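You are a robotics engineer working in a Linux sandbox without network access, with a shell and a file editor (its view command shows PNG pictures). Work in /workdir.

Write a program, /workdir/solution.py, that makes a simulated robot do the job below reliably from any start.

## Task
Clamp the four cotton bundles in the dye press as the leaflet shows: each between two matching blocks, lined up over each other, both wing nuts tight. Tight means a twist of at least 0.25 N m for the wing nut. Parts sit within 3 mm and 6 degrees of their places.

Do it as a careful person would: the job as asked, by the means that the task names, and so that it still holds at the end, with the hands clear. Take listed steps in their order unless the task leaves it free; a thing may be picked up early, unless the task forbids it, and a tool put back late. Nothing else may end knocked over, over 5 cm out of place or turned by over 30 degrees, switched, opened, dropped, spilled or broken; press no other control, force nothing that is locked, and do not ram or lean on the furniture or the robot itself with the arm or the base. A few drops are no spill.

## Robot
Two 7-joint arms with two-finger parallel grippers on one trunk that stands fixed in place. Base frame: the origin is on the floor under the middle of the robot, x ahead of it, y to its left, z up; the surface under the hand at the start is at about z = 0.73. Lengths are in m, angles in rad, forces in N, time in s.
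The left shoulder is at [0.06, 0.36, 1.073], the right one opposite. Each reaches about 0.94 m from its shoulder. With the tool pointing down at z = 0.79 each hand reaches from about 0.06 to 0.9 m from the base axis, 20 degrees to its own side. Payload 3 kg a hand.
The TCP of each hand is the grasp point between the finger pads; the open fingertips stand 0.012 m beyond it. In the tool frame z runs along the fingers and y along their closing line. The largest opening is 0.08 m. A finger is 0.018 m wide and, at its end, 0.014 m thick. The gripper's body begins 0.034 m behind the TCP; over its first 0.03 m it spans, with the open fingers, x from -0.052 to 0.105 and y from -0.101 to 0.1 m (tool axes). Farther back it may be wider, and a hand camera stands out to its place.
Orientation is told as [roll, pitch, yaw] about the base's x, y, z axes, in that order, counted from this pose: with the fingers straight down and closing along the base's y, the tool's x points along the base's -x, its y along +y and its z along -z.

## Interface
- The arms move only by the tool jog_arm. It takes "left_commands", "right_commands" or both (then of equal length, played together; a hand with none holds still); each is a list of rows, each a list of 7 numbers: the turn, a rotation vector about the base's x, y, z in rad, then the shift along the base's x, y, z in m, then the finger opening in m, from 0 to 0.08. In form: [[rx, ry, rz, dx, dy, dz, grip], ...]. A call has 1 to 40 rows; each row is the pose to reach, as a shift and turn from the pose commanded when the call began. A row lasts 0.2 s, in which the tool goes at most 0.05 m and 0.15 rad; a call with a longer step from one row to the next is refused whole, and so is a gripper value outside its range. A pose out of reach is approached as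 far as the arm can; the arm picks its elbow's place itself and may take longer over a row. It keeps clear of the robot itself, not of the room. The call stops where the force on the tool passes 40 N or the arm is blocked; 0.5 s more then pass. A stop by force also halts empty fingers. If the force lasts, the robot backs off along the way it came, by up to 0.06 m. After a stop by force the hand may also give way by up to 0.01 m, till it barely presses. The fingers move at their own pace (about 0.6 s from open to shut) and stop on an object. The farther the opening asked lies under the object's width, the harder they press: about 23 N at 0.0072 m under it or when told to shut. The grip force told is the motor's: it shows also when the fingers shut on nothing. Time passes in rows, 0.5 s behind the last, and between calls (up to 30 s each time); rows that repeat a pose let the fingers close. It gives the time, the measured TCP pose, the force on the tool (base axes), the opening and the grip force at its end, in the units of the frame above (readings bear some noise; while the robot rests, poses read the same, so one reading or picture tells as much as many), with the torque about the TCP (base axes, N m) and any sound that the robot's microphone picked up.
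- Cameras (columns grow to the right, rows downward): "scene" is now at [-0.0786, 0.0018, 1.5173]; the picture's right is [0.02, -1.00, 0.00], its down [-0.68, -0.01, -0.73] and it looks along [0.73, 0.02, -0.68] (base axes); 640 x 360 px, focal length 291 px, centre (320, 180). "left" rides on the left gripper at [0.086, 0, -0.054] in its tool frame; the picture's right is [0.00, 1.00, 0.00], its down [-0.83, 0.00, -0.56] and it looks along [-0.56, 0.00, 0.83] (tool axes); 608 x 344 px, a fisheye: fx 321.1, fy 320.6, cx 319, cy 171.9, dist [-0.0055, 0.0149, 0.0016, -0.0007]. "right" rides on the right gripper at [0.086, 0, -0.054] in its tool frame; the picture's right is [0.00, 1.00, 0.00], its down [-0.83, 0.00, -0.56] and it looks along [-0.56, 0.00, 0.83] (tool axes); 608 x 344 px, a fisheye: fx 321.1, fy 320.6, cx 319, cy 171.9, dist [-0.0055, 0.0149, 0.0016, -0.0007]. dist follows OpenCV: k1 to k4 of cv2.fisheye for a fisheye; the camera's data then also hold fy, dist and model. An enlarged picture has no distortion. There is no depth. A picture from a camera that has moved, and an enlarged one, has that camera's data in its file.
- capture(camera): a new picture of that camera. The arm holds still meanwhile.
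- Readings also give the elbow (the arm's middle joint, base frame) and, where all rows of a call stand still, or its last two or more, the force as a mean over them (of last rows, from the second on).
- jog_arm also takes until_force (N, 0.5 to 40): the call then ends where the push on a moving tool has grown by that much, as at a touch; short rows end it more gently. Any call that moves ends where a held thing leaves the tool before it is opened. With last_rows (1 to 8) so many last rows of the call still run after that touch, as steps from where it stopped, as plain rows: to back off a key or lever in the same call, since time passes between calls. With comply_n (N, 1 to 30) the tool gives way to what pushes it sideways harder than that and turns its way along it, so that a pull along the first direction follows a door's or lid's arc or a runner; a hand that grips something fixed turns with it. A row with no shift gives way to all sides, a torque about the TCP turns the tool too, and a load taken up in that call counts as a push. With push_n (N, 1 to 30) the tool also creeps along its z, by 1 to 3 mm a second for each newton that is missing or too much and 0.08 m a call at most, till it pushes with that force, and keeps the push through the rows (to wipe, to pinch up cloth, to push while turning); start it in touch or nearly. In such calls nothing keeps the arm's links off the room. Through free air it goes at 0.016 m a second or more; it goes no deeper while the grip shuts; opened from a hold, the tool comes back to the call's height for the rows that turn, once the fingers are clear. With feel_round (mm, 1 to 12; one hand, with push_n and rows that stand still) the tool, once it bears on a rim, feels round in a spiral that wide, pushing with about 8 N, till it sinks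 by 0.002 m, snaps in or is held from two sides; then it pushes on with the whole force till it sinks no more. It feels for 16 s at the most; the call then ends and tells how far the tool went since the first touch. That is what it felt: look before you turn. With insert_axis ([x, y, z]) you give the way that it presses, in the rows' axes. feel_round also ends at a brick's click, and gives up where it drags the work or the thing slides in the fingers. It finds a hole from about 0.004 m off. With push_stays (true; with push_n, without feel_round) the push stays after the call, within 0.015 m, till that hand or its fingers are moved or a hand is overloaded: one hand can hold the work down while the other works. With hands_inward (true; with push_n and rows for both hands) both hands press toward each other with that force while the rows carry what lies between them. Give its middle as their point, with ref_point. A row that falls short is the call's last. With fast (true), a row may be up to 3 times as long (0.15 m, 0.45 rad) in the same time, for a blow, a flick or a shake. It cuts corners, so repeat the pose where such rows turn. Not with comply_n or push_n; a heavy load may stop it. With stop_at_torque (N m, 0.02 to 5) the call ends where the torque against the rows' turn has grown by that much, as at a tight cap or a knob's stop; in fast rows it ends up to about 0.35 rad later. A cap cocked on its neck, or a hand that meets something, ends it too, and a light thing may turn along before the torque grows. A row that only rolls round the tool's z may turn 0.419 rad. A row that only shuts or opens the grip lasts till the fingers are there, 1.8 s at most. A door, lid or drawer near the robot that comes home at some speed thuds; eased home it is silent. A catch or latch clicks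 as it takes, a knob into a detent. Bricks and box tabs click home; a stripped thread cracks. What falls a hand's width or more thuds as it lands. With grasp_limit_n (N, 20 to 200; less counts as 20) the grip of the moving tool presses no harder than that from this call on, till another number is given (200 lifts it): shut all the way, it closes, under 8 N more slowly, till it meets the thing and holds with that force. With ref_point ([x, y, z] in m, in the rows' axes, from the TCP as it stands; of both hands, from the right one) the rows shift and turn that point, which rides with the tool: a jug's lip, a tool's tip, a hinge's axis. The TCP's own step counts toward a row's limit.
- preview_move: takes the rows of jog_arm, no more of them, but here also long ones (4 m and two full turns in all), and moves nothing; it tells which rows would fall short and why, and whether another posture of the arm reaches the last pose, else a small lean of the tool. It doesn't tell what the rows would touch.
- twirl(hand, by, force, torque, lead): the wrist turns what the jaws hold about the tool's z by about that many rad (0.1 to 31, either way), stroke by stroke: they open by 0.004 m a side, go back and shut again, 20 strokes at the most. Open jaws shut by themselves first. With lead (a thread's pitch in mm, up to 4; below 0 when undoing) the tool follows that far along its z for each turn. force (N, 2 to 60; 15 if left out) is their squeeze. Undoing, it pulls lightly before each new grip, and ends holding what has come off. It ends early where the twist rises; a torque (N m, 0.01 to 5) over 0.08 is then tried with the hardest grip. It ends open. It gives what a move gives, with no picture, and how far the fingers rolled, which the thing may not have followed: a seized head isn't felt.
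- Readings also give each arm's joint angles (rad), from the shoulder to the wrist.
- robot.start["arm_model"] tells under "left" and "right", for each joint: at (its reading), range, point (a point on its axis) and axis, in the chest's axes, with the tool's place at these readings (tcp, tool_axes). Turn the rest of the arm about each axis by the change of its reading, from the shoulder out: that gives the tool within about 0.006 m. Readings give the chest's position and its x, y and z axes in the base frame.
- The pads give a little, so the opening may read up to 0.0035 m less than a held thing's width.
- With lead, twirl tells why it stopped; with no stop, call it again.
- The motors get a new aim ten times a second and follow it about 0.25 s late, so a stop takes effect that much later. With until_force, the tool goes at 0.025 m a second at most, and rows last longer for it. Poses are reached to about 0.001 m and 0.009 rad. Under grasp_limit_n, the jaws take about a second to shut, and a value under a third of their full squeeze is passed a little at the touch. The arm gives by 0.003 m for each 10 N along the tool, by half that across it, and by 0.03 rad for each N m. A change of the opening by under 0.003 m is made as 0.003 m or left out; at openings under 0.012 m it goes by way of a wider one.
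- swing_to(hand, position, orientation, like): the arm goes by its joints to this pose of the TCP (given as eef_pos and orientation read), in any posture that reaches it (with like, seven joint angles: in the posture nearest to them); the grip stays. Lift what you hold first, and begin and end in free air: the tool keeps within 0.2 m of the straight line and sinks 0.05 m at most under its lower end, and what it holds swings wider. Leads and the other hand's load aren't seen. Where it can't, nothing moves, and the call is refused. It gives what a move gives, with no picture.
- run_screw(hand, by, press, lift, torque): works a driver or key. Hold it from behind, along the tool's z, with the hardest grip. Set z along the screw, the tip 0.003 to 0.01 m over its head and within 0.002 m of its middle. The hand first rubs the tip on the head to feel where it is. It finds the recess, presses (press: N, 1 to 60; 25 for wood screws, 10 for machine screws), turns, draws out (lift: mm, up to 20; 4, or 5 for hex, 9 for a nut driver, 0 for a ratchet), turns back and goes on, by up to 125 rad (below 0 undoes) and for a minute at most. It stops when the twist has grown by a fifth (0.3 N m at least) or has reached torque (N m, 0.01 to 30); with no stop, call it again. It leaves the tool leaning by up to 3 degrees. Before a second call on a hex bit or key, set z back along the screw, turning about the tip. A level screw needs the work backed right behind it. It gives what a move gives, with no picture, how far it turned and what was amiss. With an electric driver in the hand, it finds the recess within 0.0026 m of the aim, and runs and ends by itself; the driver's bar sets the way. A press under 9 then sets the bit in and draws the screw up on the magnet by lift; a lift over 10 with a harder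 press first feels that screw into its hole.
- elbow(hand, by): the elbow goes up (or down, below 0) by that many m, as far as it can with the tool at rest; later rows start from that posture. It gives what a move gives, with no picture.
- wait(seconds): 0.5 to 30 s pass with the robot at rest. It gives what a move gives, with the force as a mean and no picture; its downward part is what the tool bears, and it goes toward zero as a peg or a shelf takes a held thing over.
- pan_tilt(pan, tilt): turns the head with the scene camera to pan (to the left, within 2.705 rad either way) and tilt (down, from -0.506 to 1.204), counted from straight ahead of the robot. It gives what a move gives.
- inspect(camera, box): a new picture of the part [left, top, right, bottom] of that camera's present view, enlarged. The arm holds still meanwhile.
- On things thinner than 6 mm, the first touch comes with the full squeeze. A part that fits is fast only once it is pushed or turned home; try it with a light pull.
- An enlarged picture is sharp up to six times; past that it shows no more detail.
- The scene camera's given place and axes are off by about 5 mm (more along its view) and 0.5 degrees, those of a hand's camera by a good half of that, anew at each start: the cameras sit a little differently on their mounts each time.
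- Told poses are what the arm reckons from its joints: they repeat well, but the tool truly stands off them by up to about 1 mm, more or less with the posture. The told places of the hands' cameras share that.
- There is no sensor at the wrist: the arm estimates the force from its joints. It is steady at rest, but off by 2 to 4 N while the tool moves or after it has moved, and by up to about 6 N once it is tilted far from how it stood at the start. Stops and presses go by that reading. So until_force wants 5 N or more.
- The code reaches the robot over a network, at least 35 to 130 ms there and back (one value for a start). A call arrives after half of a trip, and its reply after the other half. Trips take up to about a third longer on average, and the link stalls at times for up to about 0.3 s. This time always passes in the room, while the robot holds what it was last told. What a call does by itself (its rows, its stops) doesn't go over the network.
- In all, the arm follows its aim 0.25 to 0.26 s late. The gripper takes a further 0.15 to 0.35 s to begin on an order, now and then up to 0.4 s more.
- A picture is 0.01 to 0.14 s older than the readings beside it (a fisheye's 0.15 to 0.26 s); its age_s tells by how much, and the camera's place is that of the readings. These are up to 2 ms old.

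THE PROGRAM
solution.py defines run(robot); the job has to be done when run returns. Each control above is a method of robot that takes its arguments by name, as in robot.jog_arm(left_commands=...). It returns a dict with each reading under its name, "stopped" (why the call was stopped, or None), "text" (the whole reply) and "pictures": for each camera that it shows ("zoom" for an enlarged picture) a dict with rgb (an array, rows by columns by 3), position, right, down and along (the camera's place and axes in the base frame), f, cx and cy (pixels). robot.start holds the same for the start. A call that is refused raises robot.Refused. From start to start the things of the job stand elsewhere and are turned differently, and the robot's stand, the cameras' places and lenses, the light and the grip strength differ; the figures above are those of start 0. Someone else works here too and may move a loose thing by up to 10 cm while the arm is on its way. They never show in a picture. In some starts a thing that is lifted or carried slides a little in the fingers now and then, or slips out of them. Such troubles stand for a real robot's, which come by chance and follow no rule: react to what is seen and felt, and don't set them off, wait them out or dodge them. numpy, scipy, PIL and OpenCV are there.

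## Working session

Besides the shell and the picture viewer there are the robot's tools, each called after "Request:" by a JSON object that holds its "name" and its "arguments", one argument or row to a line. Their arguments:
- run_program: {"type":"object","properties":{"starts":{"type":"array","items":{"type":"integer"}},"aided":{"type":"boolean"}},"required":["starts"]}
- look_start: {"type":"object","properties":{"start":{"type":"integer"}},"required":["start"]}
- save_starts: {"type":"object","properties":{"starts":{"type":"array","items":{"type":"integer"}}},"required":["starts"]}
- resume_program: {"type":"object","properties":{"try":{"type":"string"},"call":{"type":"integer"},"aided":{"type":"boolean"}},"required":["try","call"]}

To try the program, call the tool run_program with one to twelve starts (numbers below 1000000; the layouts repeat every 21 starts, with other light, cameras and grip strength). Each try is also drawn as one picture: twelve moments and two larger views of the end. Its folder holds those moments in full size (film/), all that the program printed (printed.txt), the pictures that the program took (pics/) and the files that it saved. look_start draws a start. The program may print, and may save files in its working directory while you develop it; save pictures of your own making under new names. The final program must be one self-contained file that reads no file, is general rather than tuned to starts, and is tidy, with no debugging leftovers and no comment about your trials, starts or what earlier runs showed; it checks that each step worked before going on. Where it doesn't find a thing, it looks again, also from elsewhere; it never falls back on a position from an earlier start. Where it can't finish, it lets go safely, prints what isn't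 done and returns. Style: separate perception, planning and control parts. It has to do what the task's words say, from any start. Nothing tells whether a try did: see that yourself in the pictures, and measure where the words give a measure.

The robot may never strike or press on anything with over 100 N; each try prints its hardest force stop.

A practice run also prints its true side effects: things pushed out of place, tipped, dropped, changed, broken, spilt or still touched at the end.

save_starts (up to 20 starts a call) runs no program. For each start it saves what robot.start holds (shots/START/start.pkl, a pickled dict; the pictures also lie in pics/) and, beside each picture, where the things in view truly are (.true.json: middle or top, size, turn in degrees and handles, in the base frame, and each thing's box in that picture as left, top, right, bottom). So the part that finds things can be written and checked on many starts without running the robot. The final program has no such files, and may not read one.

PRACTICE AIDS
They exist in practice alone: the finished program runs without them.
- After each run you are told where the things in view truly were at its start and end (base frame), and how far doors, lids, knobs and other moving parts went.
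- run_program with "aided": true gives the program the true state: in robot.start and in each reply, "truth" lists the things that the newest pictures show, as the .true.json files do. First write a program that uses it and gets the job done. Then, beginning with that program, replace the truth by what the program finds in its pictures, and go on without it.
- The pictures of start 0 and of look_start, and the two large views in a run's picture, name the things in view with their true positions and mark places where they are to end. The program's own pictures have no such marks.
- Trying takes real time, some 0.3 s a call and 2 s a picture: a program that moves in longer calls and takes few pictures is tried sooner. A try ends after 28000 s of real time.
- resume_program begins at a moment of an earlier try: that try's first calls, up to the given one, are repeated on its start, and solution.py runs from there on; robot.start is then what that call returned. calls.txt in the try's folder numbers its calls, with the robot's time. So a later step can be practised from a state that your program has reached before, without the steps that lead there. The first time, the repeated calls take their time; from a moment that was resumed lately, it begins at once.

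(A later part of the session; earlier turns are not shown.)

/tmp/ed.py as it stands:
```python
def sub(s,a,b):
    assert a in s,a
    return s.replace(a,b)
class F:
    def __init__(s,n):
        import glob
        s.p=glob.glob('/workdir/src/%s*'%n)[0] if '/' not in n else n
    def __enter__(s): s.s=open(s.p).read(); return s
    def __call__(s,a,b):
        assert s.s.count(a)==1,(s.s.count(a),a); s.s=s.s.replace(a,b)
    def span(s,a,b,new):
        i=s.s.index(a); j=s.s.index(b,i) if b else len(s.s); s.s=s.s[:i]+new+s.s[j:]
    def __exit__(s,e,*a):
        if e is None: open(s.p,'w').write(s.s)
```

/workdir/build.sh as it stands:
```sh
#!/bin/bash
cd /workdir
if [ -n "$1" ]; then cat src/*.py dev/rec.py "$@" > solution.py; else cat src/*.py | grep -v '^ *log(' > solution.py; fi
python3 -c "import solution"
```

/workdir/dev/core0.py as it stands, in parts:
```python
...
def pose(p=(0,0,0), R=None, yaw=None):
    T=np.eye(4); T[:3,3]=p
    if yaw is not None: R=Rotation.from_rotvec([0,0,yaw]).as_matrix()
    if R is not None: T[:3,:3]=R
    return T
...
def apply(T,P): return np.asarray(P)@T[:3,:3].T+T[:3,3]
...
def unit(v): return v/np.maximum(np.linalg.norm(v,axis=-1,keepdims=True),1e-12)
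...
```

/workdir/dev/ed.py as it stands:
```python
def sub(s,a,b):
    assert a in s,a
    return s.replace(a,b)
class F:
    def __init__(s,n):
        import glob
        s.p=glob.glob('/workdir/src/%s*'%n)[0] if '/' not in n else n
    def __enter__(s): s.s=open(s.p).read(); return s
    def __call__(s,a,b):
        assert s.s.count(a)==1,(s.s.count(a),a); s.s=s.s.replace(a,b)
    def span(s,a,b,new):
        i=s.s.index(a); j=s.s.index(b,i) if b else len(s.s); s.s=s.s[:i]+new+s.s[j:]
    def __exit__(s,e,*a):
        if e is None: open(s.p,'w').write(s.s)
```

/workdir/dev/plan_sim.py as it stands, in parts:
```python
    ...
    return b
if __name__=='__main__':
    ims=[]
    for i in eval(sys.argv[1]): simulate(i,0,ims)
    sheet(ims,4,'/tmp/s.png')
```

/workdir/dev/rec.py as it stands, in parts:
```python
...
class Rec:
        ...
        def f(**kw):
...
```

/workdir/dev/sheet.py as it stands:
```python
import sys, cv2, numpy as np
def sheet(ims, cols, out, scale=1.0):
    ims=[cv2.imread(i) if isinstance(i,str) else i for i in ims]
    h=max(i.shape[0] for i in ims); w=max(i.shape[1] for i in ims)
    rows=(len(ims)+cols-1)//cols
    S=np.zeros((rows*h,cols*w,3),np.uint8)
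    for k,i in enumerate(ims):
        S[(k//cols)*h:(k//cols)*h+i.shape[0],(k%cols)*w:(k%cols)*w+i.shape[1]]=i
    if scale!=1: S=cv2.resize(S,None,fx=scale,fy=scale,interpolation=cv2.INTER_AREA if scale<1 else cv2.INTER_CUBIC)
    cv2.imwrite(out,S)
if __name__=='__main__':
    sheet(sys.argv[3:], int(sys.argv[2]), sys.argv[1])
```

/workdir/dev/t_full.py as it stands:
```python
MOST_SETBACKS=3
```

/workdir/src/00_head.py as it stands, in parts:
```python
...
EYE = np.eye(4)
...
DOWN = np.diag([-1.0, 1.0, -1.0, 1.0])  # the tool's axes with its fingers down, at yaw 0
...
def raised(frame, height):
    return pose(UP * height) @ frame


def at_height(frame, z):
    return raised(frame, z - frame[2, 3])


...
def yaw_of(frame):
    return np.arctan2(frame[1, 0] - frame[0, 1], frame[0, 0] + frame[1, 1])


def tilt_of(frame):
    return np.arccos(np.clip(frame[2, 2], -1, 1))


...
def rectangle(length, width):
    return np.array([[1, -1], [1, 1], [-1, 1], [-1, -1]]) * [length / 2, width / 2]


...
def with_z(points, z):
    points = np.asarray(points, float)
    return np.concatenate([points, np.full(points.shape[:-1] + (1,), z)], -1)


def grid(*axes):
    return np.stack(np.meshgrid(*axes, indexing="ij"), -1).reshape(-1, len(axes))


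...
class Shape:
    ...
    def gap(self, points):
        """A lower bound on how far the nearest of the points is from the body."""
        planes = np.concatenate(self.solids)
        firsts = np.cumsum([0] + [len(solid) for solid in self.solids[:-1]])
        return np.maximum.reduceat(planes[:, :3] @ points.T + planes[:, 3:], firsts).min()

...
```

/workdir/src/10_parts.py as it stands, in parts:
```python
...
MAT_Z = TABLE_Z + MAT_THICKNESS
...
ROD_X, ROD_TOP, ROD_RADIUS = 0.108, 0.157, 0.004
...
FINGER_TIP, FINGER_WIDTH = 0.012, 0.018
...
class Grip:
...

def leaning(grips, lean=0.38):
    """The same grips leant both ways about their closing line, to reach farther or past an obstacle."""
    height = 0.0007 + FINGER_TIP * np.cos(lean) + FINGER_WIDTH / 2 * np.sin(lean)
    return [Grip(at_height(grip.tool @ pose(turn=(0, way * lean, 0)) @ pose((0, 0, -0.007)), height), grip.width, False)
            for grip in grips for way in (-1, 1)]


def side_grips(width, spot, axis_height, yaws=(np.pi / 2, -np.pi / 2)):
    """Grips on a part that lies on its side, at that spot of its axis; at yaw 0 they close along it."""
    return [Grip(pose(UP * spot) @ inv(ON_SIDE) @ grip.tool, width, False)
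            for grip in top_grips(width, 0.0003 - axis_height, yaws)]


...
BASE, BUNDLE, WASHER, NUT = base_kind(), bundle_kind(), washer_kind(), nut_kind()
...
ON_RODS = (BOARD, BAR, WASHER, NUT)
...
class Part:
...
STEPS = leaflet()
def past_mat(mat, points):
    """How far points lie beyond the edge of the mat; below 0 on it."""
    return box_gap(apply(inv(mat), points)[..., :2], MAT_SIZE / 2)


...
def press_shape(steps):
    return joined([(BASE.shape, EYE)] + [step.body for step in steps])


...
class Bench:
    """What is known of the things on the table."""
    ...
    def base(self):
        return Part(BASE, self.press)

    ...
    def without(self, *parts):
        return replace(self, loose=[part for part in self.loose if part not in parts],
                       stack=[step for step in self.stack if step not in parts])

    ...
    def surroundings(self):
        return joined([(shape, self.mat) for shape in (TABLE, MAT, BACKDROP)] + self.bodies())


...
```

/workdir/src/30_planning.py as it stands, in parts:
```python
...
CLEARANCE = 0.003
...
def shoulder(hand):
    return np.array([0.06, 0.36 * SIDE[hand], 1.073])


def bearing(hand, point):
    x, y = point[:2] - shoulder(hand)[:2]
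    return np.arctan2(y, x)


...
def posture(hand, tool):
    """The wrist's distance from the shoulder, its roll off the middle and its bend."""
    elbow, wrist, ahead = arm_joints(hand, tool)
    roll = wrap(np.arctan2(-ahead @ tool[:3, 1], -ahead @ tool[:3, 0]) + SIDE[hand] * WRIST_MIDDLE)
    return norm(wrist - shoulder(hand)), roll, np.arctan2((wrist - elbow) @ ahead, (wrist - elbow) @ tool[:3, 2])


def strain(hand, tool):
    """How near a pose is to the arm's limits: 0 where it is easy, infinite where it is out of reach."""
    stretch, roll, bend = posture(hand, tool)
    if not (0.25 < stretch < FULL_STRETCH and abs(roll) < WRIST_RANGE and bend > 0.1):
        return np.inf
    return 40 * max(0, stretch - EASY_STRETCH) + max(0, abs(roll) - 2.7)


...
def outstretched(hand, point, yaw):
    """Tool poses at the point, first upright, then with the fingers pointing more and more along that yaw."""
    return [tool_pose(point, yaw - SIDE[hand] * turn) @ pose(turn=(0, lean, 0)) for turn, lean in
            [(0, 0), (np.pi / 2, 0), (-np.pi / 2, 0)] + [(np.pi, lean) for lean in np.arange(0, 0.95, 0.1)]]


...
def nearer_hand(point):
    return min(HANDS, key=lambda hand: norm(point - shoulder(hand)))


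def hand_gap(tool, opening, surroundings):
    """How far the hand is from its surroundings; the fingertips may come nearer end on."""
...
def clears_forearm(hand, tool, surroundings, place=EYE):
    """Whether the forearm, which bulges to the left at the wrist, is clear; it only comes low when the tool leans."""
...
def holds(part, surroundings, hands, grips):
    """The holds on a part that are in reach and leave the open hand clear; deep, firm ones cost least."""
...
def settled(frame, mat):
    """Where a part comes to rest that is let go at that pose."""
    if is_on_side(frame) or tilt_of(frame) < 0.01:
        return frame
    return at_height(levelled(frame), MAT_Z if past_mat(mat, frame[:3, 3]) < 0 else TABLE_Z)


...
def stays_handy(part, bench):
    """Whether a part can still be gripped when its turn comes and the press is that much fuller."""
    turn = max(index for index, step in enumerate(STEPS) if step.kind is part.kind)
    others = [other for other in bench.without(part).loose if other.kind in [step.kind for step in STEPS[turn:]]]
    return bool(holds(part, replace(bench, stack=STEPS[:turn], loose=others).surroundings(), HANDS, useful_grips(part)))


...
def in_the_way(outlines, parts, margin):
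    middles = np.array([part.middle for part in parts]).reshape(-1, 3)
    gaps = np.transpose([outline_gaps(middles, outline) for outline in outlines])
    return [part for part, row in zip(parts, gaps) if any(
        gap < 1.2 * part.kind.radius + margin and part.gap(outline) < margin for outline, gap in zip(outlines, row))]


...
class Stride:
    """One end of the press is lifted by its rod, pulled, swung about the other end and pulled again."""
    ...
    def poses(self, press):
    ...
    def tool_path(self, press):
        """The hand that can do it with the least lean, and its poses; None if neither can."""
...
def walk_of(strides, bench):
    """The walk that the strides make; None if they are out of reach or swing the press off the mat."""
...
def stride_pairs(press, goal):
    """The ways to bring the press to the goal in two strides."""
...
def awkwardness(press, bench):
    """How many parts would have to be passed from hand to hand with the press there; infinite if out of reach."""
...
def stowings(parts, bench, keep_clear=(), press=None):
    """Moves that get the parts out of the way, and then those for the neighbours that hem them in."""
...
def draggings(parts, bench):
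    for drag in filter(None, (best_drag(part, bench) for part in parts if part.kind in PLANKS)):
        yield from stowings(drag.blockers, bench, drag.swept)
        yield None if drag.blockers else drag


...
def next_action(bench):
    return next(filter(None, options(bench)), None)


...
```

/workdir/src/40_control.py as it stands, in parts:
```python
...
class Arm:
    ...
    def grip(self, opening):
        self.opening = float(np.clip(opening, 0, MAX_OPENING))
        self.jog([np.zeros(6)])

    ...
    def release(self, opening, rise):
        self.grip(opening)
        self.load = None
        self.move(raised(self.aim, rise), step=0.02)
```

```bash
cd /workdir && grep -H "left the tool\|thud" runs/*/log.txt | cut -c6-95; ls runs/03[1-6]*/log.txt runs/044*/log.txt | wc -l; cat > dev/drop_sim.py <<'E'
"""where near the press can a dropped part not be fetched?"""
import sys; sys.path.insert(0,'dev')
from plan_sim import *
from multiprocessing import Pool
def case(a):
    stage,seed=a; rng=np.random.default_rng(seed)
    press=pose((0.72,rng.uniform(-0.05,0.05),MAT_Z),-np.pi/2); mat=pose(press[:3,3]+[-0.035,0,0])
    b=Bench(mat,press,list(STEPS[:stage]),[]); k=STEPS[stage].kind
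    while True:
        p=Part(k,press@pose((rng.uniform(-.21,.21),rng.uniform(-.125,.125),0),rng.uniform(-3.14,3.14))@(NUT.lying if k is NUT and rng.random()<0.6 else EYE))
        if p.gap(b.base.footprint)>0.0005 and past_mat(mat,p.middle)<-0.02: break
    b.loose.append(p); p0=inv(press)@p.pose; o=''
    for n in range(6):
        a=next_action(b)
        if a is None: return stage,False,p0,o
        if isinstance(a,Walk):
            for s in a.strides: b.press=s.poses(b.press)[-1]
            o+='W'
        elif a.step: return stage,True,p0,o
        else: a.part.pose=settled(a.put.pose,b.mat); o+='m'
    return stage,False,p0,o
if __name__=='__main__':
    stages=eval(sys.argv[1]); N=int(sys.argv[2]); t=time.time()
    R=Pool(4).map(case,[(s,i+1000*s) for s in stages for i in range(N)],1); ims=[]
    for s in stages:
        r=[x for x in R if x[0]==s]; print(s,STEPS[s].kind.name,'stuck %d/%d'%(sum(not x[1] for x in r),len(r)),'walks',sum('W' in x[3] for x in r))
        im=np.full((280,440,3),255,np.uint8); cv2.rectangle(im,(90,95),(350,185),(0,0,0)); cv2.putText(im,'%d %s'%(s,STEPS[s].kind.name),(120,145),0,0.6,(0,0,0))
        for _,ok,p,o in r: cv2.circle(im,(int(220+p[0,3]*1000),int(140-p[1,3]*1000)),4,((255,0,0) if 'W' in o else (0,170,0)) if ok else (0,0,255),-1)
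        ims.append(im)
    sheet(ims,3,'/tmp/s.png',0.7); print('%d s'%(time.time()-t))
E
nproc; OMP_NUM_THREADS=1 timeout 560 python3 dev/drop_sim.py '(4,8,10,12,15,17)' 50
```

```text
031_start8/log.txt:342 stop stopped in row 4 (right hand): the held thing left the tool; t
031_start8/log.txt:342 TROUBLE stopped in row 4 (right hand): the held thing left the tool
035_start1/log.txt:321 stop stopped in row 2 (left hand): the held thing left the tool; th
035_start1/log.txt:321 TROUBLE stopped in row 2 (left hand): the held thing left the tool;
035_start6/log.txt:199 stop stopped in row 4 (left hand): the held thing left the tool; th
035_start6/log.txt:199 TROUBLE stopped in row 4 (left hand): the held thing left the tool;
035_start9/log.txt:61 stop stopped in row 10 (right hand): the held thing left the tool; t
035_start9/log.txt:61 TROUBLE stopped in row 10 (right hand): the held thing left the tool
035_start9/log.txt:273 stop stopped in row 4 (left hand): the held thing left the tool; th
035_start9/log.txt:273 TROUBLE stopped in row 4 (left hand): the held thing left the tool;
035_start9/log.txt:542 stop stopped in row 28 (right hand): the held thing left the tool; 
035_start9/log.txt:542 TROUBLE stopped in row 28 (right hand): the held thing left the too
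036_start6/log.txt:344 stop stopped in row 4 (left hand): the held thing left the tool; th
036_start6/log.txt:344 TROUBLE stopped in row 4 (left hand): the held thing left the tool;
044_start43/log.txt:564 stop stopped in row 4 (right hand): the held thing left the tool; 
044_start43/log.txt:564 TROUBLE stopped in row 4 (right hand): the held thing left the too
044_start48/log.txt:479 stop stopped in row 15 (left hand): the held thing left the tool; 
044_start48/log.txt:479 TROUBLE stopped in row 15 (left hand): the held thing left the too
27
2
4 triangle block stuck 17/50 walks 0
8 square block stuck 35/50 walks 0
10 cotton bundle stuck 24/50 walks 0
12 square block stuck 26/50 walks 0
15 washer stuck 28/50 walks 0
17 wing nut stuck 38/50 walks 0
86 s
```

View /tmp/s.png

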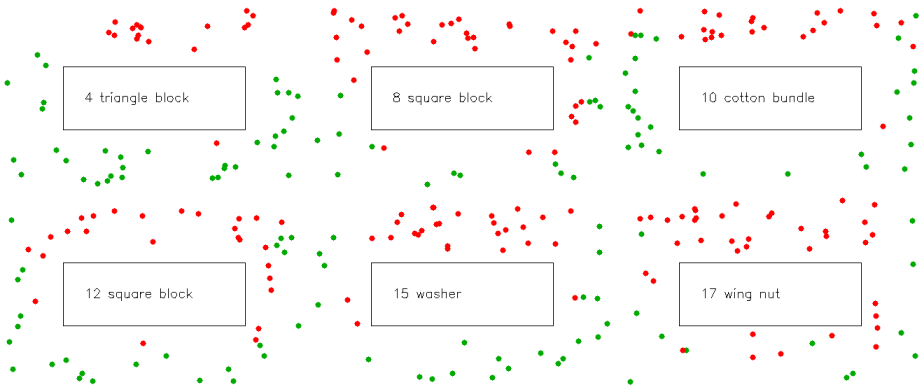

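```bash
cd /workdir && PYTHONPATH=dev python3 - <<'E'
from ed import F
with F('30') as f:
    f.span("    def tool_path(self, press):","@dataclass\nclass Walk",'''    def tool_path(self, press, stack):
        """The hand that can do it with the least lean, and its poses; None if neither can."""
        tops = [step.top for step in stack if step.kind in ON_RODS and self.end * step.pose[0, 3] >= 0]
        if max(tops, default=0) > ROD_TOP - 0.01:
            return None
        rod = apply(press, (self.end * ROD_X, 0, max([ROD_TOP - 0.028, *tops]) + 0.014))
        options = [(tilt_of(tool @ DOWN) + posture(hand, tool)[0], hand, tool)
                   for hand in HANDS for tool in outstretched(hand, rod, bearing(hand, rod))]
        places, shape = self.poses(press), press_shape(tuple(stack))
        for _, hand, tool in sorted(options, key=lambda option: option[0]):
            path = [place @ inv(press) @ tool for place in places]
            if (all(strain(hand, frame) < 0.4 for frame in path)
                    and all(clears_forearm(hand, frame, shape, place) for frame, place in zip(path, places))
                    and not (stack and hand_gap(inv(press) @ tool, ROD_OPENING, shape) < CLEARANCE)):
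                return hand, path
        return None


''')
    f("stride.tool_path(path[-1]) for","stride.tool_path(path[-1], bench.stack) for")
    f("SPARE_OPENING = 0.01\n","SPARE_OPENING, ROD_OPENING = 0.01, 0.04\n")
    f.span("def best_approach(bench):","# ---- What to do next",'''def single_strides(bench):
    return filter(None, (
        walk_of([Stride(end, pull, yaw_of(bench.press) + swing, pull)], bench)
        for end, pull, swing in product((-1, 1), np.arange(0.01, 0.075, 0.01), np.arange(-0.8, 0.9, 0.2))))


def best_approach(bench):
    """Where two strides don't suffice: the single one that brings the farther rod nearest."""
    def remoteness(walk):
        rods = apply(walk.goal, [[x, 0, ROD_TOP] for x in (-ROD_X, ROD_X)])
        return max(norm(rod - shoulder(nearer_hand(rod))) for rod in rods) + 0.003 * walk.cost

    return min(single_strides(bench), key=remoteness, default=None)


def best_retreat(part, bench):
    """The least walk of the press after which a part that it hems in can be gripped."""
    def frees(goal):
        return awkwardness(goal, bench) < np.inf and stays_handy(part, replace(bench, press=goal))

    def pairs():
        goals = sorted(filter(frees, stands(bench)), key=lambda goal: norm(goal - bench.press))
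        yield from filter(None, (walk_of(strides, bench) for goal in goals[:40] for strides in stride_pairs(bench.press, goal)))

    margin = min(0.007, part.gap(bench.base.footprint) - 0.001)
    return next((walk for walks in (single_strides(bench), pairs()) for walk in sorted(walks, key=lambda walk: walk.cost)
                 if not in_the_way(walk.swept, [part], margin) and frees(walk.goal)), None)


''')
    f('''    goals = [pose((x, y, MAT_Z), yaw) for x, y, yaw in
             grid(np.arange(0.6, 0.765, 0.01), np.arange(-0.06, 0.065, 0.015), (-np.pi / 2, np.pi / 2))]
    goals = [goal for goal in goals if past_mat(bench.mat, apply(goal, with_z(BASE.outline, 0))).max() < 0.005]
''','''    goals = stands(bench)
''')
    f('''def best_walk(bench):''','''def stands(bench):
    """Poses on the mat at which the press would lie across before the robot."""
    goals = [pose((x, y, MAT_Z), yaw) for x, y, yaw in
             grid(np.arange(0.6, 0.765, 0.01), np.arange(-0.06, 0.065, 0.015), (-np.pi / 2, np.pi / 2))]
    return [goal for goal in goals if past_mat(bench.mat, apply(goal, with_z(BASE.outline, 0))).max() < 0.005]


def best_walk(bench):''')
    f('''    yield from draggings(parts, bench)


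def next''','''    yield from draggings(parts, bench)
    for walk in filter(None, (best_retreat(part, bench) for part in parts if part in cramped and part not in strays)):
        yield from stowings(walk.blockers, bench, walk.swept, walk.goal)
        yield walk


def next''')
with F('50') as f:
    f("stride.tool_path(self.bench.press)","stride.tool_path(self.bench.press, self.bench.stack)")
    f("raised(path[0], 0.06), 0.04)","raised(path[0], 0.06), ROD_OPENING)")
    f("arm.release(0.04, 0.06)","arm.release(ROD_OPENING, 0.06)")
E
./build.sh dev/t_full.py; sed -i 's/Pool(4)/Pool(2)/' dev/drop_sim.py; OMP_NUM_THREADS=1 timeout 570 python3 dev/drop_sim.py '(4,8,10,12,15,17)' 24
```

```text
4 triangle block stuck 7/24 walks 1
8 square block stuck 5/24 walks 10
10 cotton bundle stuck 11/24 walks 2
12 square block stuck 3/24 walks 9
15 washer stuck 13/24 walks 3
17 wing nut stuck 10/24 walks 6
54 s
```

```bash
cd /workdir && PYTHONPATH=dev python3 - <<'E'
from ed import F
with F('10') as f:
    f.span("def leaning(grips, lean=0.38):","def side_grips",'''def leaning(grips):
    """The same grips leant about their closing line, to reach farther or past an obstacle."""
    def leant(tool, lean):
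        height = 0.0007 + FINGER_TIP * np.cos(lean) + FINGER_WIDTH / 2 * np.sin(abs(lean))
        return at_height(tool @ pose(turn=(0, lean, 0)) @ pose((0, 0, -0.007)), height)

    return [Grip(leant(grip.tool, lean), grip.width, False) for grip in grips for lean in (-0.38, 0.38, 0.58)]


''')
with F('dev/drop_sim.py') as f:
    f("        if a is None: return stage,False,p0,o\n","""        if a is None:
            far=not stays_handy(p,replace(b,press=pose((0.2,0,MAT_Z))))
            return stage,False,p0,o+('F' if far else '')
""")
    f("'walks',","'far',sum('F' in x[3] for x in r),[('%d,%d'%tuple(x[2][:2,3]*1000),x[3]) for x in r if not x[1] and 'F' not in x[3]],'walks',")
E
./build.sh dev/t_full.py; OMP_NUM_THREADS=1 timeout 570 python3 dev/drop_sim.py '(4,8,10,12,15,17)' 24
```

```text
4 triangle block stuck 7/24 far 7 [] walks 1
8 square block stuck 5/24 far 5 [] walks 9
10 cotton bundle stuck 11/24 far 11 [] walks 2
12 square block stuck 3/24 far 3 [] walks 8
15 washer stuck 13/24 far 13 [] walks 3
17 wing nut stuck 10/24 far 9 [('150,-13', '')] walks 6
55 s
```

```bash
cd /workdir && PYTHONPATH=dev python3 - <<'E'
from ed import F
with F('30') as f:
    f.span("def best_retreat(part, bench):","# ---- What to do next",'''def best_retreat(part, bench):
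    """The least walk of the press after which a part that it hems in can be gripped; None if there is none."""
    def frees(goal):
        nearer = replace(bench.without(part), press=pose(0.008 * unit(with_z((part.pose - goal)[:2, 3], 0))) @ goal)
        return awkwardness(goal, bench) < np.inf and holds(part, nearer.surroundings(), HANDS, part.kind.grips)

    def double_strides():
        for goal in sorted(filter(frees, stands(bench)), key=lambda goal: norm(goal - bench.press))[:40]:
            yield from filter(None, (walk_of(strides, bench) for strides in stride_pairs(bench.press, goal)))

    if frees(bench.press):
        return None
    margin = min(0.007, part.gap(bench.base.footprint) - 0.001)
    return next((walk for walks in (single_strides(bench), double_strides())
                 for walk in sorted(walks, key=lambda walk: walk.cost)
                 if not in_the_way(walk.swept, [part], margin) and frees(walk.goal)), None)


''')
with F('dev/drop_sim.py') as f:
    f("far=not stays_handy(p,replace(b,press=pose((0.2,0,MAT_Z))))","far=not holds(p,replace(b,loose=[],press=pose((-1,0,MAT_Z))).surroundings(),HANDS,k.grips)")
E
./build.sh dev/t_full.py; OMP_NUM_THREADS=1 timeout 570 python3 dev/drop_sim.py '(4,8,10,12,15,17)' 30
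```

```text
4 triangle block stuck 2/30 far 0 [('-7,80', 'W'), ('76,102', 'W')] walks 11
8 square block stuck 4/30 far 1 [('67,105', ''), ('6,92', ''), ('-4,112', '')] walks 15
10 cotton bundle stuck 2/30 far 0 [('100,124', ''), ('-24,114', '')] walks 13
12 square block stuck 0/30 far 0 [] walks 15
15 washer stuck 3/30 far 0 [('79,121', ''), ('-40,123', ''), ('45,101', '')] walks 16
17 wing nut stuck 10/30 far 6 [('-1,110', ''), ('2,115', ''), ('-46,61', ''), ('150,-13', '')] walks 10
138 s
```

```bash
cd /workdir; OMP_NUM_THREADS=1 timeout 570 python3 dev/plan_sim.py 'range(10)' | cut -c1-260
```

```text
0 [0.794 0.054] 177 n 23 t 5/17 (l:was) (r:win) (l:win*) WALK(0.730,0.000,-89) L L R R L L L L L R R L L R L R L (r:win*) R
1 [0.72  0.054] -90 n 23 t 0/4 (l:win*) (l:win*) L L L R L L L L L (r:cot) L R L L R L L (l:win*) L (r:win*) R
2 [0.864 0.025] -90 n 30 t 4/31 (l:was) (r:was) (r:win*) (r:win) (r:cot) WALK(0.700,-0.030,-90) L L R R L L (l:rou) (l:squ) DRAG-mid123 L L L R R L L (r:win*) DRAG-cla134 R L R R (r:win*) R
3 [ 0.777 -0.035] -90 n 24 t 5/17 (r:was) (l:win*) (l:win) WALK(0.710,-0.030,-90) L L R R (l:tri) L L L L L R R R L R L R L (r:win*) R
4 [ 0.83 -0.04] -90 n 31 t 6/44 (l:was) (l:rou) (r:was) (r:win*) (r:win*) WALK(0.710,-0.030,-90) L L R R L L (l:rou) (l:squ) (l:was) DRAG-mid86 L L L R R L L DRAG-cla89 R L R (r:win*) R (r:win*) R
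5 [ 0.673 -0.042] -90 n 20 t 0/3 R L R R R L L R L R R L L R R R (r:win*) L (r:win*) R
6 [ 0.872 -0.006] -90 n 33 t 6/35 (l:rou) (r:was*) (r:was) (r:was) (l:win*) (r:win*) WALK(0.710,-0.030,-90) L (l:tri*) L R R L L (l:rou) (l:squ) (l:squ) DRAG-mid162 L L L R R L L (r:was) DRAG-cla142 R R R L (r:win*) R
7 [ 0.778 -0.004] -89 n 23 t 3/13 (l:tri) (l:was) (r:win*) WALK(0.730,0.000,-90) L L R R L L L L L R R L L R L R L (r:win*) R
8 [ 0.717 -0.037] -89 n 18 t 0/2 L L R R L L L R L R R L L R L R L R
9 [0.79  0.024] 174 n 21 t 5/11 (r:win*) WALK(0.710,-0.030,-89) L L R R L L L L L R R L L R L R L (r:win*) R
```

Request:
{"name": "run_program", "arguments": {
  "starts": [49,42,45,48,64,65,67,72]
}}

```text
start 49: the program ran to its end; ended at 1214 s after 750 calls; force stops 0; side effects: none; picture: runs/062_start49/film.png
truly, at the start (base frame, m): press base middle [0.778, -0.004, 0.817], turned -89.0 degrees; middle board middle [0.831, 0.298, 0.745], turned -89.0 degrees; clamp bar middle [0.845, -0.302, 0.746], turned -89.0 degrees; triangle block middle [0.646, 0.243, 0.746], turned -89.0 degrees; triangle block middle [0.737, 0.165, 0.746], turned -119.0 degrees; cotton bundle middle [0.648, -0.247, 0.748], turned -95.0 degrees; hexagon block middle [0.728, 0.4, 0.746], turned -64.0 degrees; hexagon block middle [0.64, 0.32, 0.746], turned -94.0 degrees; cotton bundle middle [0.651, -0.347, 0.748], turned -91.0 degrees; round block middle [0.732, 0.245, 0.746], turned -39.0 degrees; round block middle [0.644, 0.164, 0.746], turned -69.0 degrees; cotton bundle middle [0.743, -0.244, 0.748], turned -87.0 degrees; square block middle [0.638, 0.398, 0.746], turned -14.0 degrees; square block middle [0.73, 0.322, 0.746], turned -44.0 degrees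; cotton bundle middle [0.746, -0.344, 0.748], turned -83.0 degrees; thick washer middle [0.625, 0.063, 0.743], turned 145.0 degrees
truly, at the end (base frame, m): press base middle [0.734, -0.001, 0.817], turned -89.0 degrees; middle board middle [0.734, -0.001, 0.813], turned -89.0 degrees; clamp bar middle [0.735, -0.002, 0.868], turned -89.0 degrees; triangle block middle [0.738, 0.04, 0.767], turned -89.0 degrees; triangle block middle [0.738, 0.04, 0.8], turned -89.0 degrees; cotton bundle middle [0.735, -0.043, 0.784], turned -89.0 degrees; hexagon block middle [0.735, -0.042, 0.8], turned -89.0 degrees; hexagon block middle [0.735, -0.043, 0.767], turned -89.0 degrees; cotton bundle middle [0.734, 0.04, 0.838], turned -89.0 degrees; round block middle [0.735, 0.041, 0.855], turned -38.0 degrees; round block middle [0.734, 0.041, 0.822], turned -68.0 degrees; cotton bundle middle [0.734, 0.039, 0.784], turned -89.0 degrees; square block middle [0.734, -0.043, 0.822], turned 1.0 degrees; square block middle [0.735, -0.043, 0.854], turned 1.0 degrees; cotton bundle middle [0.735, -0.043, 0.838], turned -89.0 degrees; thick washer middle [0.733, 0.106, 0.88], turned 146.0 degrees
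Looking again: the wing nut isn't where it was expected
UNDONE [] 18
cpu 39

start 42: the program ran to its end; ended at 1214 s after 722 calls; force stops 0; side effects: none; picture: runs/062_start42/film.png
truly, at the start (base frame, m): press base middle [0.794, 0.054, 0.817], turned 177.0 degrees; middle board middle [0.841, 0.314, 0.745], turned -91.0 degrees; clamp bar middle [0.829, -0.286, 0.746], turned -91.0 degrees; triangle block middle [0.654, 0.267, 0.746], turned -91.0 degrees; triangle block middle [0.742, 0.185, 0.746], turned -121.0 degrees; cotton bundle middle [0.635, -0.222, 0.748], turned -97.0 degrees; hexagon block middle [0.744, 0.421, 0.746], turned -66.0 degrees; hexagon block middle [0.652, 0.345, 0.746], turned -96.0 degrees; cotton bundle middle [0.633, -0.322, 0.748], turned -93.0 degrees; round block middle [0.74, 0.265, 0.746], turned -41.0 degrees; round block middle [0.649, 0.189, 0.746], turned -71.0 degrees; cotton bundle middle [0.73, -0.224, 0.748], turned -89.0 degrees; square block middle [0.654, 0.423, 0.746], turned -16.0 degrees; square block middle [0.742, 0.343, 0.746], turned -46.0 degrees; cotton bundle middle [0.728, -0.324, 0.748], turned -85.0 degrees; thick washer middle [0.702, -0.024, 0.743], turned 9.0 degrees
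truly, at the end (base frame, m): press base middle [0.733, -0.015, 0.817], turned -89.0 degrees; middle board middle [0.734, -0.016, 0.813], turned -89.0 degrees; clamp bar middle [0.734, -0.016, 0.868], turned -89.0 degrees; triangle block middle [0.738, 0.027, 0.767], turned -90.0 degrees; triangle block middle [0.731, 0.029, 0.8], turned 31.0 degrees; cotton bundle middle [0.734, -0.056, 0.784], turned -89.0 degrees; hexagon block middle [0.734, -0.058, 0.8], turned -89.0 degrees; hexagon block middle [0.734, -0.057, 0.767], turned -90.0 degrees; cotton bundle middle [0.734, -0.057, 0.838], turned -89.0 degrees; round block middle [0.733, 0.026, 0.855], turned -41.0 degrees; round block middle [0.734, 0.027, 0.822], turned -71.0 degrees; cotton bundle middle [0.733, 0.026, 0.784], turned -89.0 degrees; square block middle [0.736, -0.058, 0.821], turned 1.0 degrees; square block middle [0.734, -0.057, 0.854], turned -89.0 degrees; cotton bundle middle [0.732, 0.024, 0.838], turned -89.0 degrees; thick washer middle [0.733, 0.093, 0.88], turned 25.0 degrees
Looking again: the arm fell short of its aim
Looking again: stopped in row 5 (left hand): the held thing left the tool; the commanded pose is now the measured one
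UNDONE [] 18
cpu 75

start 45: the program ran to its end; ended at 1152 s after 730 calls; force stops 0; side effects: none; picture: runs/062_start45/film.png
truly, at the start (base frame, m): press base middle [0.777, -0.035, 0.817], turned -90.0 degrees; middle board middle [0.837, 0.265, 0.745], turned -90.0 degrees; clamp bar middle [0.836, -0.335, 0.746], turned -90.0 degrees; triangle block middle [0.651, 0.214, 0.746], turned -90.0 degrees; triangle block middle [0.74, 0.134, 0.746], turned -120.0 degrees; cotton bundle middle [0.641, -0.275, 0.748], turned -96.0 degrees; hexagon block middle [0.737, 0.37, 0.746], turned -65.0 degrees; hexagon block middle [0.647, 0.292, 0.746], turned -95.0 degrees; cotton bundle middle [0.641, -0.375, 0.748], turned -92.0 degrees; round block middle [0.737, 0.214, 0.746], turned -40.0 degrees; round block middle [0.647, 0.136, 0.746], turned -70.0 degrees; cotton bundle middle [0.736, -0.275, 0.748], turned -88.0 degrees; square block middle [0.647, 0.37, 0.746], turned -15.0 degrees; square block middle [0.737, 0.292, 0.746], turned -45.0 degrees; cotton bundle middle [0.736, -0.375, 0.748], turned -84.0 degrees; thick washer middle [0.687, -0.13, 0.743], turned 24.0 degrees
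truly, at the end (base frame, m): press base middle [0.714, -0.051, 0.817], turned -88.0 degrees; middle board middle [0.714, -0.051, 0.813], turned -88.0 degrees; clamp bar middle [0.714, -0.051, 0.868], turned -89.0 degrees; triangle block middle [0.717, -0.01, 0.767], turned -88.0 degrees; triangle block middle [0.711, -0.006, 0.8], turned 32.0 degrees; cotton bundle middle [0.715, -0.093, 0.784], turned -88.0 degrees; hexagon block middle [0.716, -0.092, 0.8], turned -89.0 degrees; hexagon block middle [0.714, -0.093, 0.767], turned -89.0 degrees; cotton bundle middle [0.715, -0.092, 0.838], turned -89.0 degrees; round block middle [0.714, -0.009, 0.822], turned -39.0 degrees; round block middle [0.713, -0.01, 0.854], turned -68.0 degrees; cotton bundle middle [0.712, -0.011, 0.784], turned -88.0 degrees; square block middle [0.716, -0.093, 0.821], turned 2.0 degrees; square block middle [0.715, -0.093, 0.854], turned -89.0 degrees; cotton bundle middle [0.713, -0.01, 0.838], turned -88.0 degrees; thick washer middle [0.717, -0.16, 0.879], turned 84.0 degrees
UNDONE [] 18
cpu 53

start 48: the program ran to its end; ended at 1403 s after 877 calls; force stops 0; side effects: none; picture: runs/062_start48/film.png
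truly, at the start (base frame, m): press base middle [0.872, -0.006, 0.817], turned -90.0 degrees; middle board middle [0.934, 0.294, 0.745], turned -90.0 degrees; clamp bar middle [0.929, -0.306, 0.746], turned -90.0 degrees; triangle block middle [0.747, 0.244, 0.746], turned -90.0 degrees; triangle block middle [0.836, 0.163, 0.746], turned -120.0 degrees; cotton bundle middle [0.735, -0.245, 0.748], turned -96.0 degrees; hexagon block middle [0.835, 0.399, 0.746], turned -65.0 degrees; hexagon block middle [0.744, 0.322, 0.746], turned -95.0 degrees; cotton bundle middle [0.734, -0.345, 0.748], turned -92.0 degrees; round block middle [0.833, 0.243, 0.746], turned -40.0 degrees; round block middle [0.743, 0.166, 0.746], turned -70.0 degrees; cotton bundle middle [0.83, -0.246, 0.748], turned -88.0 degrees; square block middle [0.745, 0.4, 0.746], turned -15.0 degrees; square block middle [0.834, 0.321, 0.746], turned -45.0 degrees; cotton bundle middle [0.829, -0.346, 0.748], turned -84.0 degrees; thick washer middle [0.781, -0.061, 0.743], turned -144.0 degrees
truly, at the end (base frame, m): press base middle [0.717, -0.032, 0.817], turned -94.0 degrees; middle board middle [0.718, -0.032, 0.813], turned -94.0 degrees; clamp bar middle [0.718, -0.033, 0.868], turned -94.0 degrees; triangle block middle [0.724, 0.009, 0.767], turned -95.0 degrees; triangle block middle [0.719, 0.013, 0.8], turned 26.0 degrees; cotton bundle middle [0.721, 0.009, 0.784], turned -94.0 degrees; hexagon block middle [0.716, -0.075, 0.8], turned -95.0 degrees; hexagon block middle [0.715, -0.074, 0.767], turned -94.0 degrees; cotton bundle middle [0.715, -0.074, 0.784], turned -94.0 degrees; round block middle [0.72, 0.01, 0.855], turned -44.0 degrees; round block middle [0.72, 0.01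, 0.822], turned -77.0 degrees; cotton bundle middle [0.715, -0.073, 0.838], turned -93.0 degrees; square block middle [0.715, -0.073, 0.822], turned -3.0 degrees; square block middle [0.715, -0.073, 0.854], turned -94.0 degrees; cotton bundle middle [0.72, 0.009, 0.838], turned -94.0 degrees; thick washer middle [0.71, -0.14, 0.879], turned -175.0 degrees
Looking again: the washer isn't where it was expected
UNDONE [] 18
cpu 62

start 64: the program ran to its end; ended at 1144 s after 705 calls; force stops 0; side effects: none; picture: runs/062_start64/film.png
truly, at the start (base frame, m): press base middle [0.72, 0.054, 0.817], turned -90.0 degrees; middle board middle [0.778, 0.355, 0.745], turned -90.0 degrees; clamp bar middle [0.782, -0.245, 0.746], turned -90.0 degrees; triangle block middle [0.592, 0.302, 0.746], turned -90.0 degrees; triangle block middle [0.682, 0.223, 0.746], turned -120.0 degrees; cotton bundle middle [0.587, -0.187, 0.748], turned -96.0 degrees; hexagon block middle [0.677, 0.459, 0.746], turned -65.0 degrees; hexagon block middle [0.588, 0.38, 0.746], turned -95.0 degrees; cotton bundle middle [0.588, -0.287, 0.748], turned -92.0 degrees; round block middle [0.678, 0.303, 0.746], turned -40.0 degrees; round block middle [0.589, 0.224, 0.746], turned -70.0 degrees; cotton bundle middle [0.682, -0.186, 0.748], turned -88.0 degrees; square block middle [0.587, 0.458, 0.746], turned -15.0 degrees; square block middle [0.678, 0.381, 0.746], turned -45.0 degrees; cotton bundle middle [0.683, -0.286, 0.748], turned -84.0 degrees; thick washer middle [0.637, -0.045, 0.743], turned 179.0 degrees
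truly, at the end (base frame, m): press base middle [0.72, 0.054, 0.817], turned -90.0 degrees; middle board middle [0.721, 0.054, 0.813], turned -90.0 degrees; clamp bar middle [0.72, 0.055, 0.868], turned -90.0 degrees; triangle block middle [0.724, 0.096, 0.767], turned -90.0 degrees; triangle block middle [0.718, 0.099, 0.8], turned 30.0 degrees; cotton bundle middle [0.72, 0.095, 0.784], turned 1.0 degrees; hexagon block middle [0.721, 0.012, 0.8], turned -89.0 degrees; hexagon block middle [0.72, 0.011, 0.767], turned -89.0 degrees; cotton bundle middle [0.721, 0.012, 0.838], turned -90.0 degrees; round block middle [0.72, 0.095, 0.855], turned -39.0 degrees; round block middle [0.721, 0.096, 0.822], turned -69.0 degrees; cotton bundle middle [0.72, 0.013, 0.784], turned -90.0 degrees; square block middle [0.721, 0.012, 0.821], turned 0.0 degrees; square block middle [0.721, 0.011, 0.854], turned 1.0 degrees; cotton bundle middle [0.72, 0.094, 0.838], turned 0.0 degrees; thick washer middle [0.721, -0.053, 0.879], turned -179.0 degrees
Looking again: the triangle block isn't where it was expected
UNDONE [] 18
cpu 27

start 65: the program ran to its end; ended at 1244 s after 779 calls; force stops 0; side effects: none; picture: runs/062_start65/film.png
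truly, at the start (base frame, m): press base middle [0.864, 0.024, 0.817], turned -90.0 degrees; middle board middle [0.923, 0.324, 0.745], turned -90.0 degrees; clamp bar middle [0.924, -0.276, 0.746], turned -90.0 degrees; triangle block middle [0.737, 0.273, 0.746], turned -90.0 degrees; triangle block middle [0.827, 0.193, 0.746], turned -120.0 degrees; cotton bundle middle [0.729, -0.216, 0.748], turned -96.0 degrees; hexagon block middle [0.823, 0.429, 0.746], turned -65.0 degrees; hexagon block middle [0.733, 0.351, 0.746], turned -95.0 degrees; cotton bundle middle [0.729, -0.316, 0.748], turned -92.0 degrees; round block middle [0.823, 0.273, 0.746], turned -40.0 degrees; round block middle [0.733, 0.195, 0.746], turned -70.0 degrees; cotton bundle middle [0.824, -0.216, 0.748], turned -88.0 degrees; square block middle [0.733, 0.429, 0.746], turned -15.0 degrees; square block middle [0.823, 0.351, 0.746], turned -45.0 degrees; cotton bundle middle [0.824, -0.316, 0.748], turned -84.0 degrees; thick washer middle [0.677, 0.165, 0.743], turned 100.0 degrees
truly, at the end (base frame, m): press base middle [0.733, 0.0, 0.817], turned -92.0 degrees; middle board middle [0.734, 0.0, 0.813], turned -92.0 degrees; clamp bar middle [0.734, 0.0, 0.868], turned -92.0 degrees; triangle block middle [0.74, 0.041, 0.767], turned -92.0 degrees; triangle block middle [0.739, 0.041, 0.8], turned -93.0 degrees; cotton bundle middle [0.735, 0.04, 0.784], turned -92.0 degrees; hexagon block middle [0.733, -0.042, 0.8], turned -92.0 degrees; hexagon block middle [0.731, -0.043, 0.767], turned -92.0 degrees; cotton bundle middle [0.732, -0.041, 0.784], turned -92.0 degrees; round block middle [0.735, 0.041, 0.855], turned -45.0 degrees; round block middle [0.736, 0.042, 0.822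], turned -42.0 degrees; cotton bundle middle [0.732, -0.042, 0.838], turned -92.0 degrees; square block middle [0.733, -0.043, 0.821], turned -2.0 degrees; square block middle [0.733, -0.042, 0.854], turned -92.0 degrees; cotton bundle middle [0.735, 0.04, 0.838], turned -92.0 degrees; thick washer middle [0.738, 0.107, 0.88], turned 97.0 degrees
Looking again: stopped in row 1 (right hand): the held thing left the tool; the commanded pose is now the measured one
UNDONE [] 18
cpu 61

start 67: the program ran to its end; ended at 1339 s after 866 calls; force stops 0; side effects: none; picture: runs/062_start67/film.png
truly, at the start (base frame, m): press base middle [0.83, -0.04, 0.817], turned -90.0 degrees; middle board middle [0.888, 0.26, 0.745], turned -90.0 degrees; clamp bar middle [0.891, -0.34, 0.746], turned -90.0 degrees; triangle block middle [0.702, 0.209, 0.746], turned -90.0 degrees; triangle block middle [0.792, 0.129, 0.746], turned -120.0 degrees; cotton bundle middle [0.696, -0.281, 0.748], turned -96.0 degrees; hexagon block middle [0.788, 0.365, 0.746], turned -65.0 degrees; hexagon block middle [0.698, 0.287, 0.746], turned -95.0 degrees; cotton bundle middle [0.696, -0.381, 0.748], turned -92.0 degrees; round block middle [0.788, 0.209, 0.746], turned -40.0 degrees; round block middle [0.699, 0.131, 0.746], turned -70.0 degrees; cotton bundle middle [0.791, -0.28, 0.748], turned -88.0 degrees; square block middle [0.698, 0.365, 0.746], turned -15.0 degrees; square block middle [0.788, 0.287, 0.746], turned -45.0 degrees; cotton bundle middle [0.791, -0.38, 0.748], turned -84.0 degrees; thick washer middle [0.698, 0.011, 0.743], turned 71.0 degrees
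truly, at the end (base frame, m): press base middle [0.715, -0.03, 0.817], turned -89.0 degrees; middle board middle [0.715, -0.03, 0.813], turned -88.0 degrees; clamp bar middle [0.715, -0.03, 0.868], turned -89.0 degrees; triangle block middle [0.718, 0.011, 0.767], turned -89.0 degrees; triangle block middle [0.712, 0.007, 0.8], turned 152.0 degrees; cotton bundle middle [0.715, -0.072, 0.784], turned -89.0 degrees; hexagon block middle [0.716, -0.072, 0.8], turned -88.0 degrees; hexagon block middle [0.716, -0.072, 0.767], turned -89.0 degrees; cotton bundle middle [0.713, 0.01, 0.838], turned -88.0 degrees; round block middle [0.715, 0.012, 0.822], turned -38.0 degrees; round block middle [0.713, 0.01, 0.855], turned -68.0 degrees; cotton bundle middle [0.714, 0.011, 0.784], turned -89.0 degrees; square block middle [0.716, -0.072, 0.854], turned 2.0 degrees; square block middle [0.717, -0.072, 0.822], turned 2.0 degrees; cotton bundle middle [0.716, -0.072, 0.838], turned -88.0 degrees; thick washer middle [0.713, 0.078, 0.88], turned 73.0 degrees
Looking again: stopped in row 4 (right hand): the held thing left the tool; the commanded pose is now the measured one
Looking again: stopped in row 5 (right hand): the held thing left the tool; the commanded pose is now the measured one
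UNDONE [] 18
cpu 63

start 72: the program ran to its end; ended at 1327 s after 787 calls; force stops 0; side effects: none; picture: runs/062_start72/film.png
truly, at the start (base frame, m): press base middle [0.79, 0.024, 0.817], turned 174.0 degrees; middle board middle [0.827, 0.294, 0.745], turned -89.0 degrees; clamp bar middle [0.838, -0.306, 0.746], turned -89.0 degrees; triangle block middle [0.642, 0.24, 0.746], turned -89.0 degrees; triangle block middle [0.733, 0.161, 0.746], turned -119.0 degrees; cotton bundle middle [0.642, -0.249, 0.748], turned -95.0 degrees; hexagon block middle [0.726, 0.397, 0.746], turned -64.0 degrees; hexagon block middle [0.637, 0.318, 0.746], turned -94.0 degrees; cotton bundle middle [0.644, -0.349, 0.748], turned -91.0 degrees; round block middle [0.728, 0.241, 0.746], turned -39.0 degrees; round block middle [0.64, 0.162, 0.746], turned -69.0 degrees; cotton bundle middle [0.737, -0.248, 0.748], turned -87.0 degrees; square block middle [0.636, 0.396, 0.746], turned -14.0 degrees; square block middle [0.727, 0.319, 0.746], turned -44.0 degrees; cotton bundle middle [0.739, -0.348, 0.748], turned -83.0 degrees; thick washer middle [0.69, -0.085, 0.743], turned -38.0 degrees
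truly, at the end (base frame, m): press base middle [0.72, -0.028, 0.817], turned -86.0 degrees; middle board middle [0.72, -0.028, 0.813], turned -86.0 degrees; clamp bar middle [0.721, -0.027, 0.868], turned -86.0 degrees; triangle block middle [0.721, 0.013, 0.767], turned -87.0 degrees; triangle block middle [0.721, 0.015, 0.8], turned -86.0 degrees; cotton bundle middle [0.723, -0.07, 0.784], turned -86.0 degrees; hexagon block middle [0.723, -0.068, 0.8], turned -86.0 degrees; hexagon block middle [0.723, -0.069, 0.767], turned -86.0 degrees; cotton bundle middle [0.724, -0.07, 0.838], turned -86.0 degrees; round block middle [0.717, 0.015, 0.855], turned -35.0 degrees; round block middle [0.718, 0.014, 0.822], turned -64.0 degrees; cotton bundle middle [0.718, 0.012, 0.784], turned -86.0 degrees; square block middle [0.724, -0.07, 0.822], turned 4.0 degrees; square block middle [0.723, -0.069, 0.854], turned -86.0 degrees; cotton bundle middle [0.718, 0.012, 0.838], turned -86.0 degrees; thick washer middle [0.713, 0.08, 0.88], turned -25.0 degrees
Looking again: the arm fell short of its aim
Looking again: stopped in row 4 (left hand): the held thing left the tool; the commanded pose is now the measured one
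Looking again: stopped in row 4 (right hand): the held thing left the tool; the commanded pose is now the measured one
UNDONE [] 18
cpu 104
```

```bash
cd /workdir && ls && wc -l src/*.py && cat build.sh && grep -h withstood runs/062_*/log.txt | head -60
```

```text
build.sh
dev
pics
runs
shots
solution.py
src
start0
   235 src/00_head.py
   339 src/10_parts.py
   608 src/20_perception.py
   610 src/30_planning.py
   185 src/40_control.py
   404 src/50_job.py
  2381 total
#!/bin/bash
cd /workdir
if [ -n "$1" ]; then cat src/*.py dev/rec.py "$@" > solution.py; else cat src/*.py | grep -v '^ *log(' > solution.py; fi
python3 -c "import solution"
702 withstood 0.51
717 withstood 0.42
710 withstood 0.62
725 withstood 0.52
857 withstood 0.82
872 withstood 0.53
685 withstood 0.56
703 withstood 0.27
728 withstood 0.60
745 withstood 0.59
686 withstood 0.63
700 withstood 0.40
760 withstood 0.69
774 withstood 0.47
848 withstood 0.66
861 withstood 0.56
768 withstood 0.53
782 withstood 0.48
```

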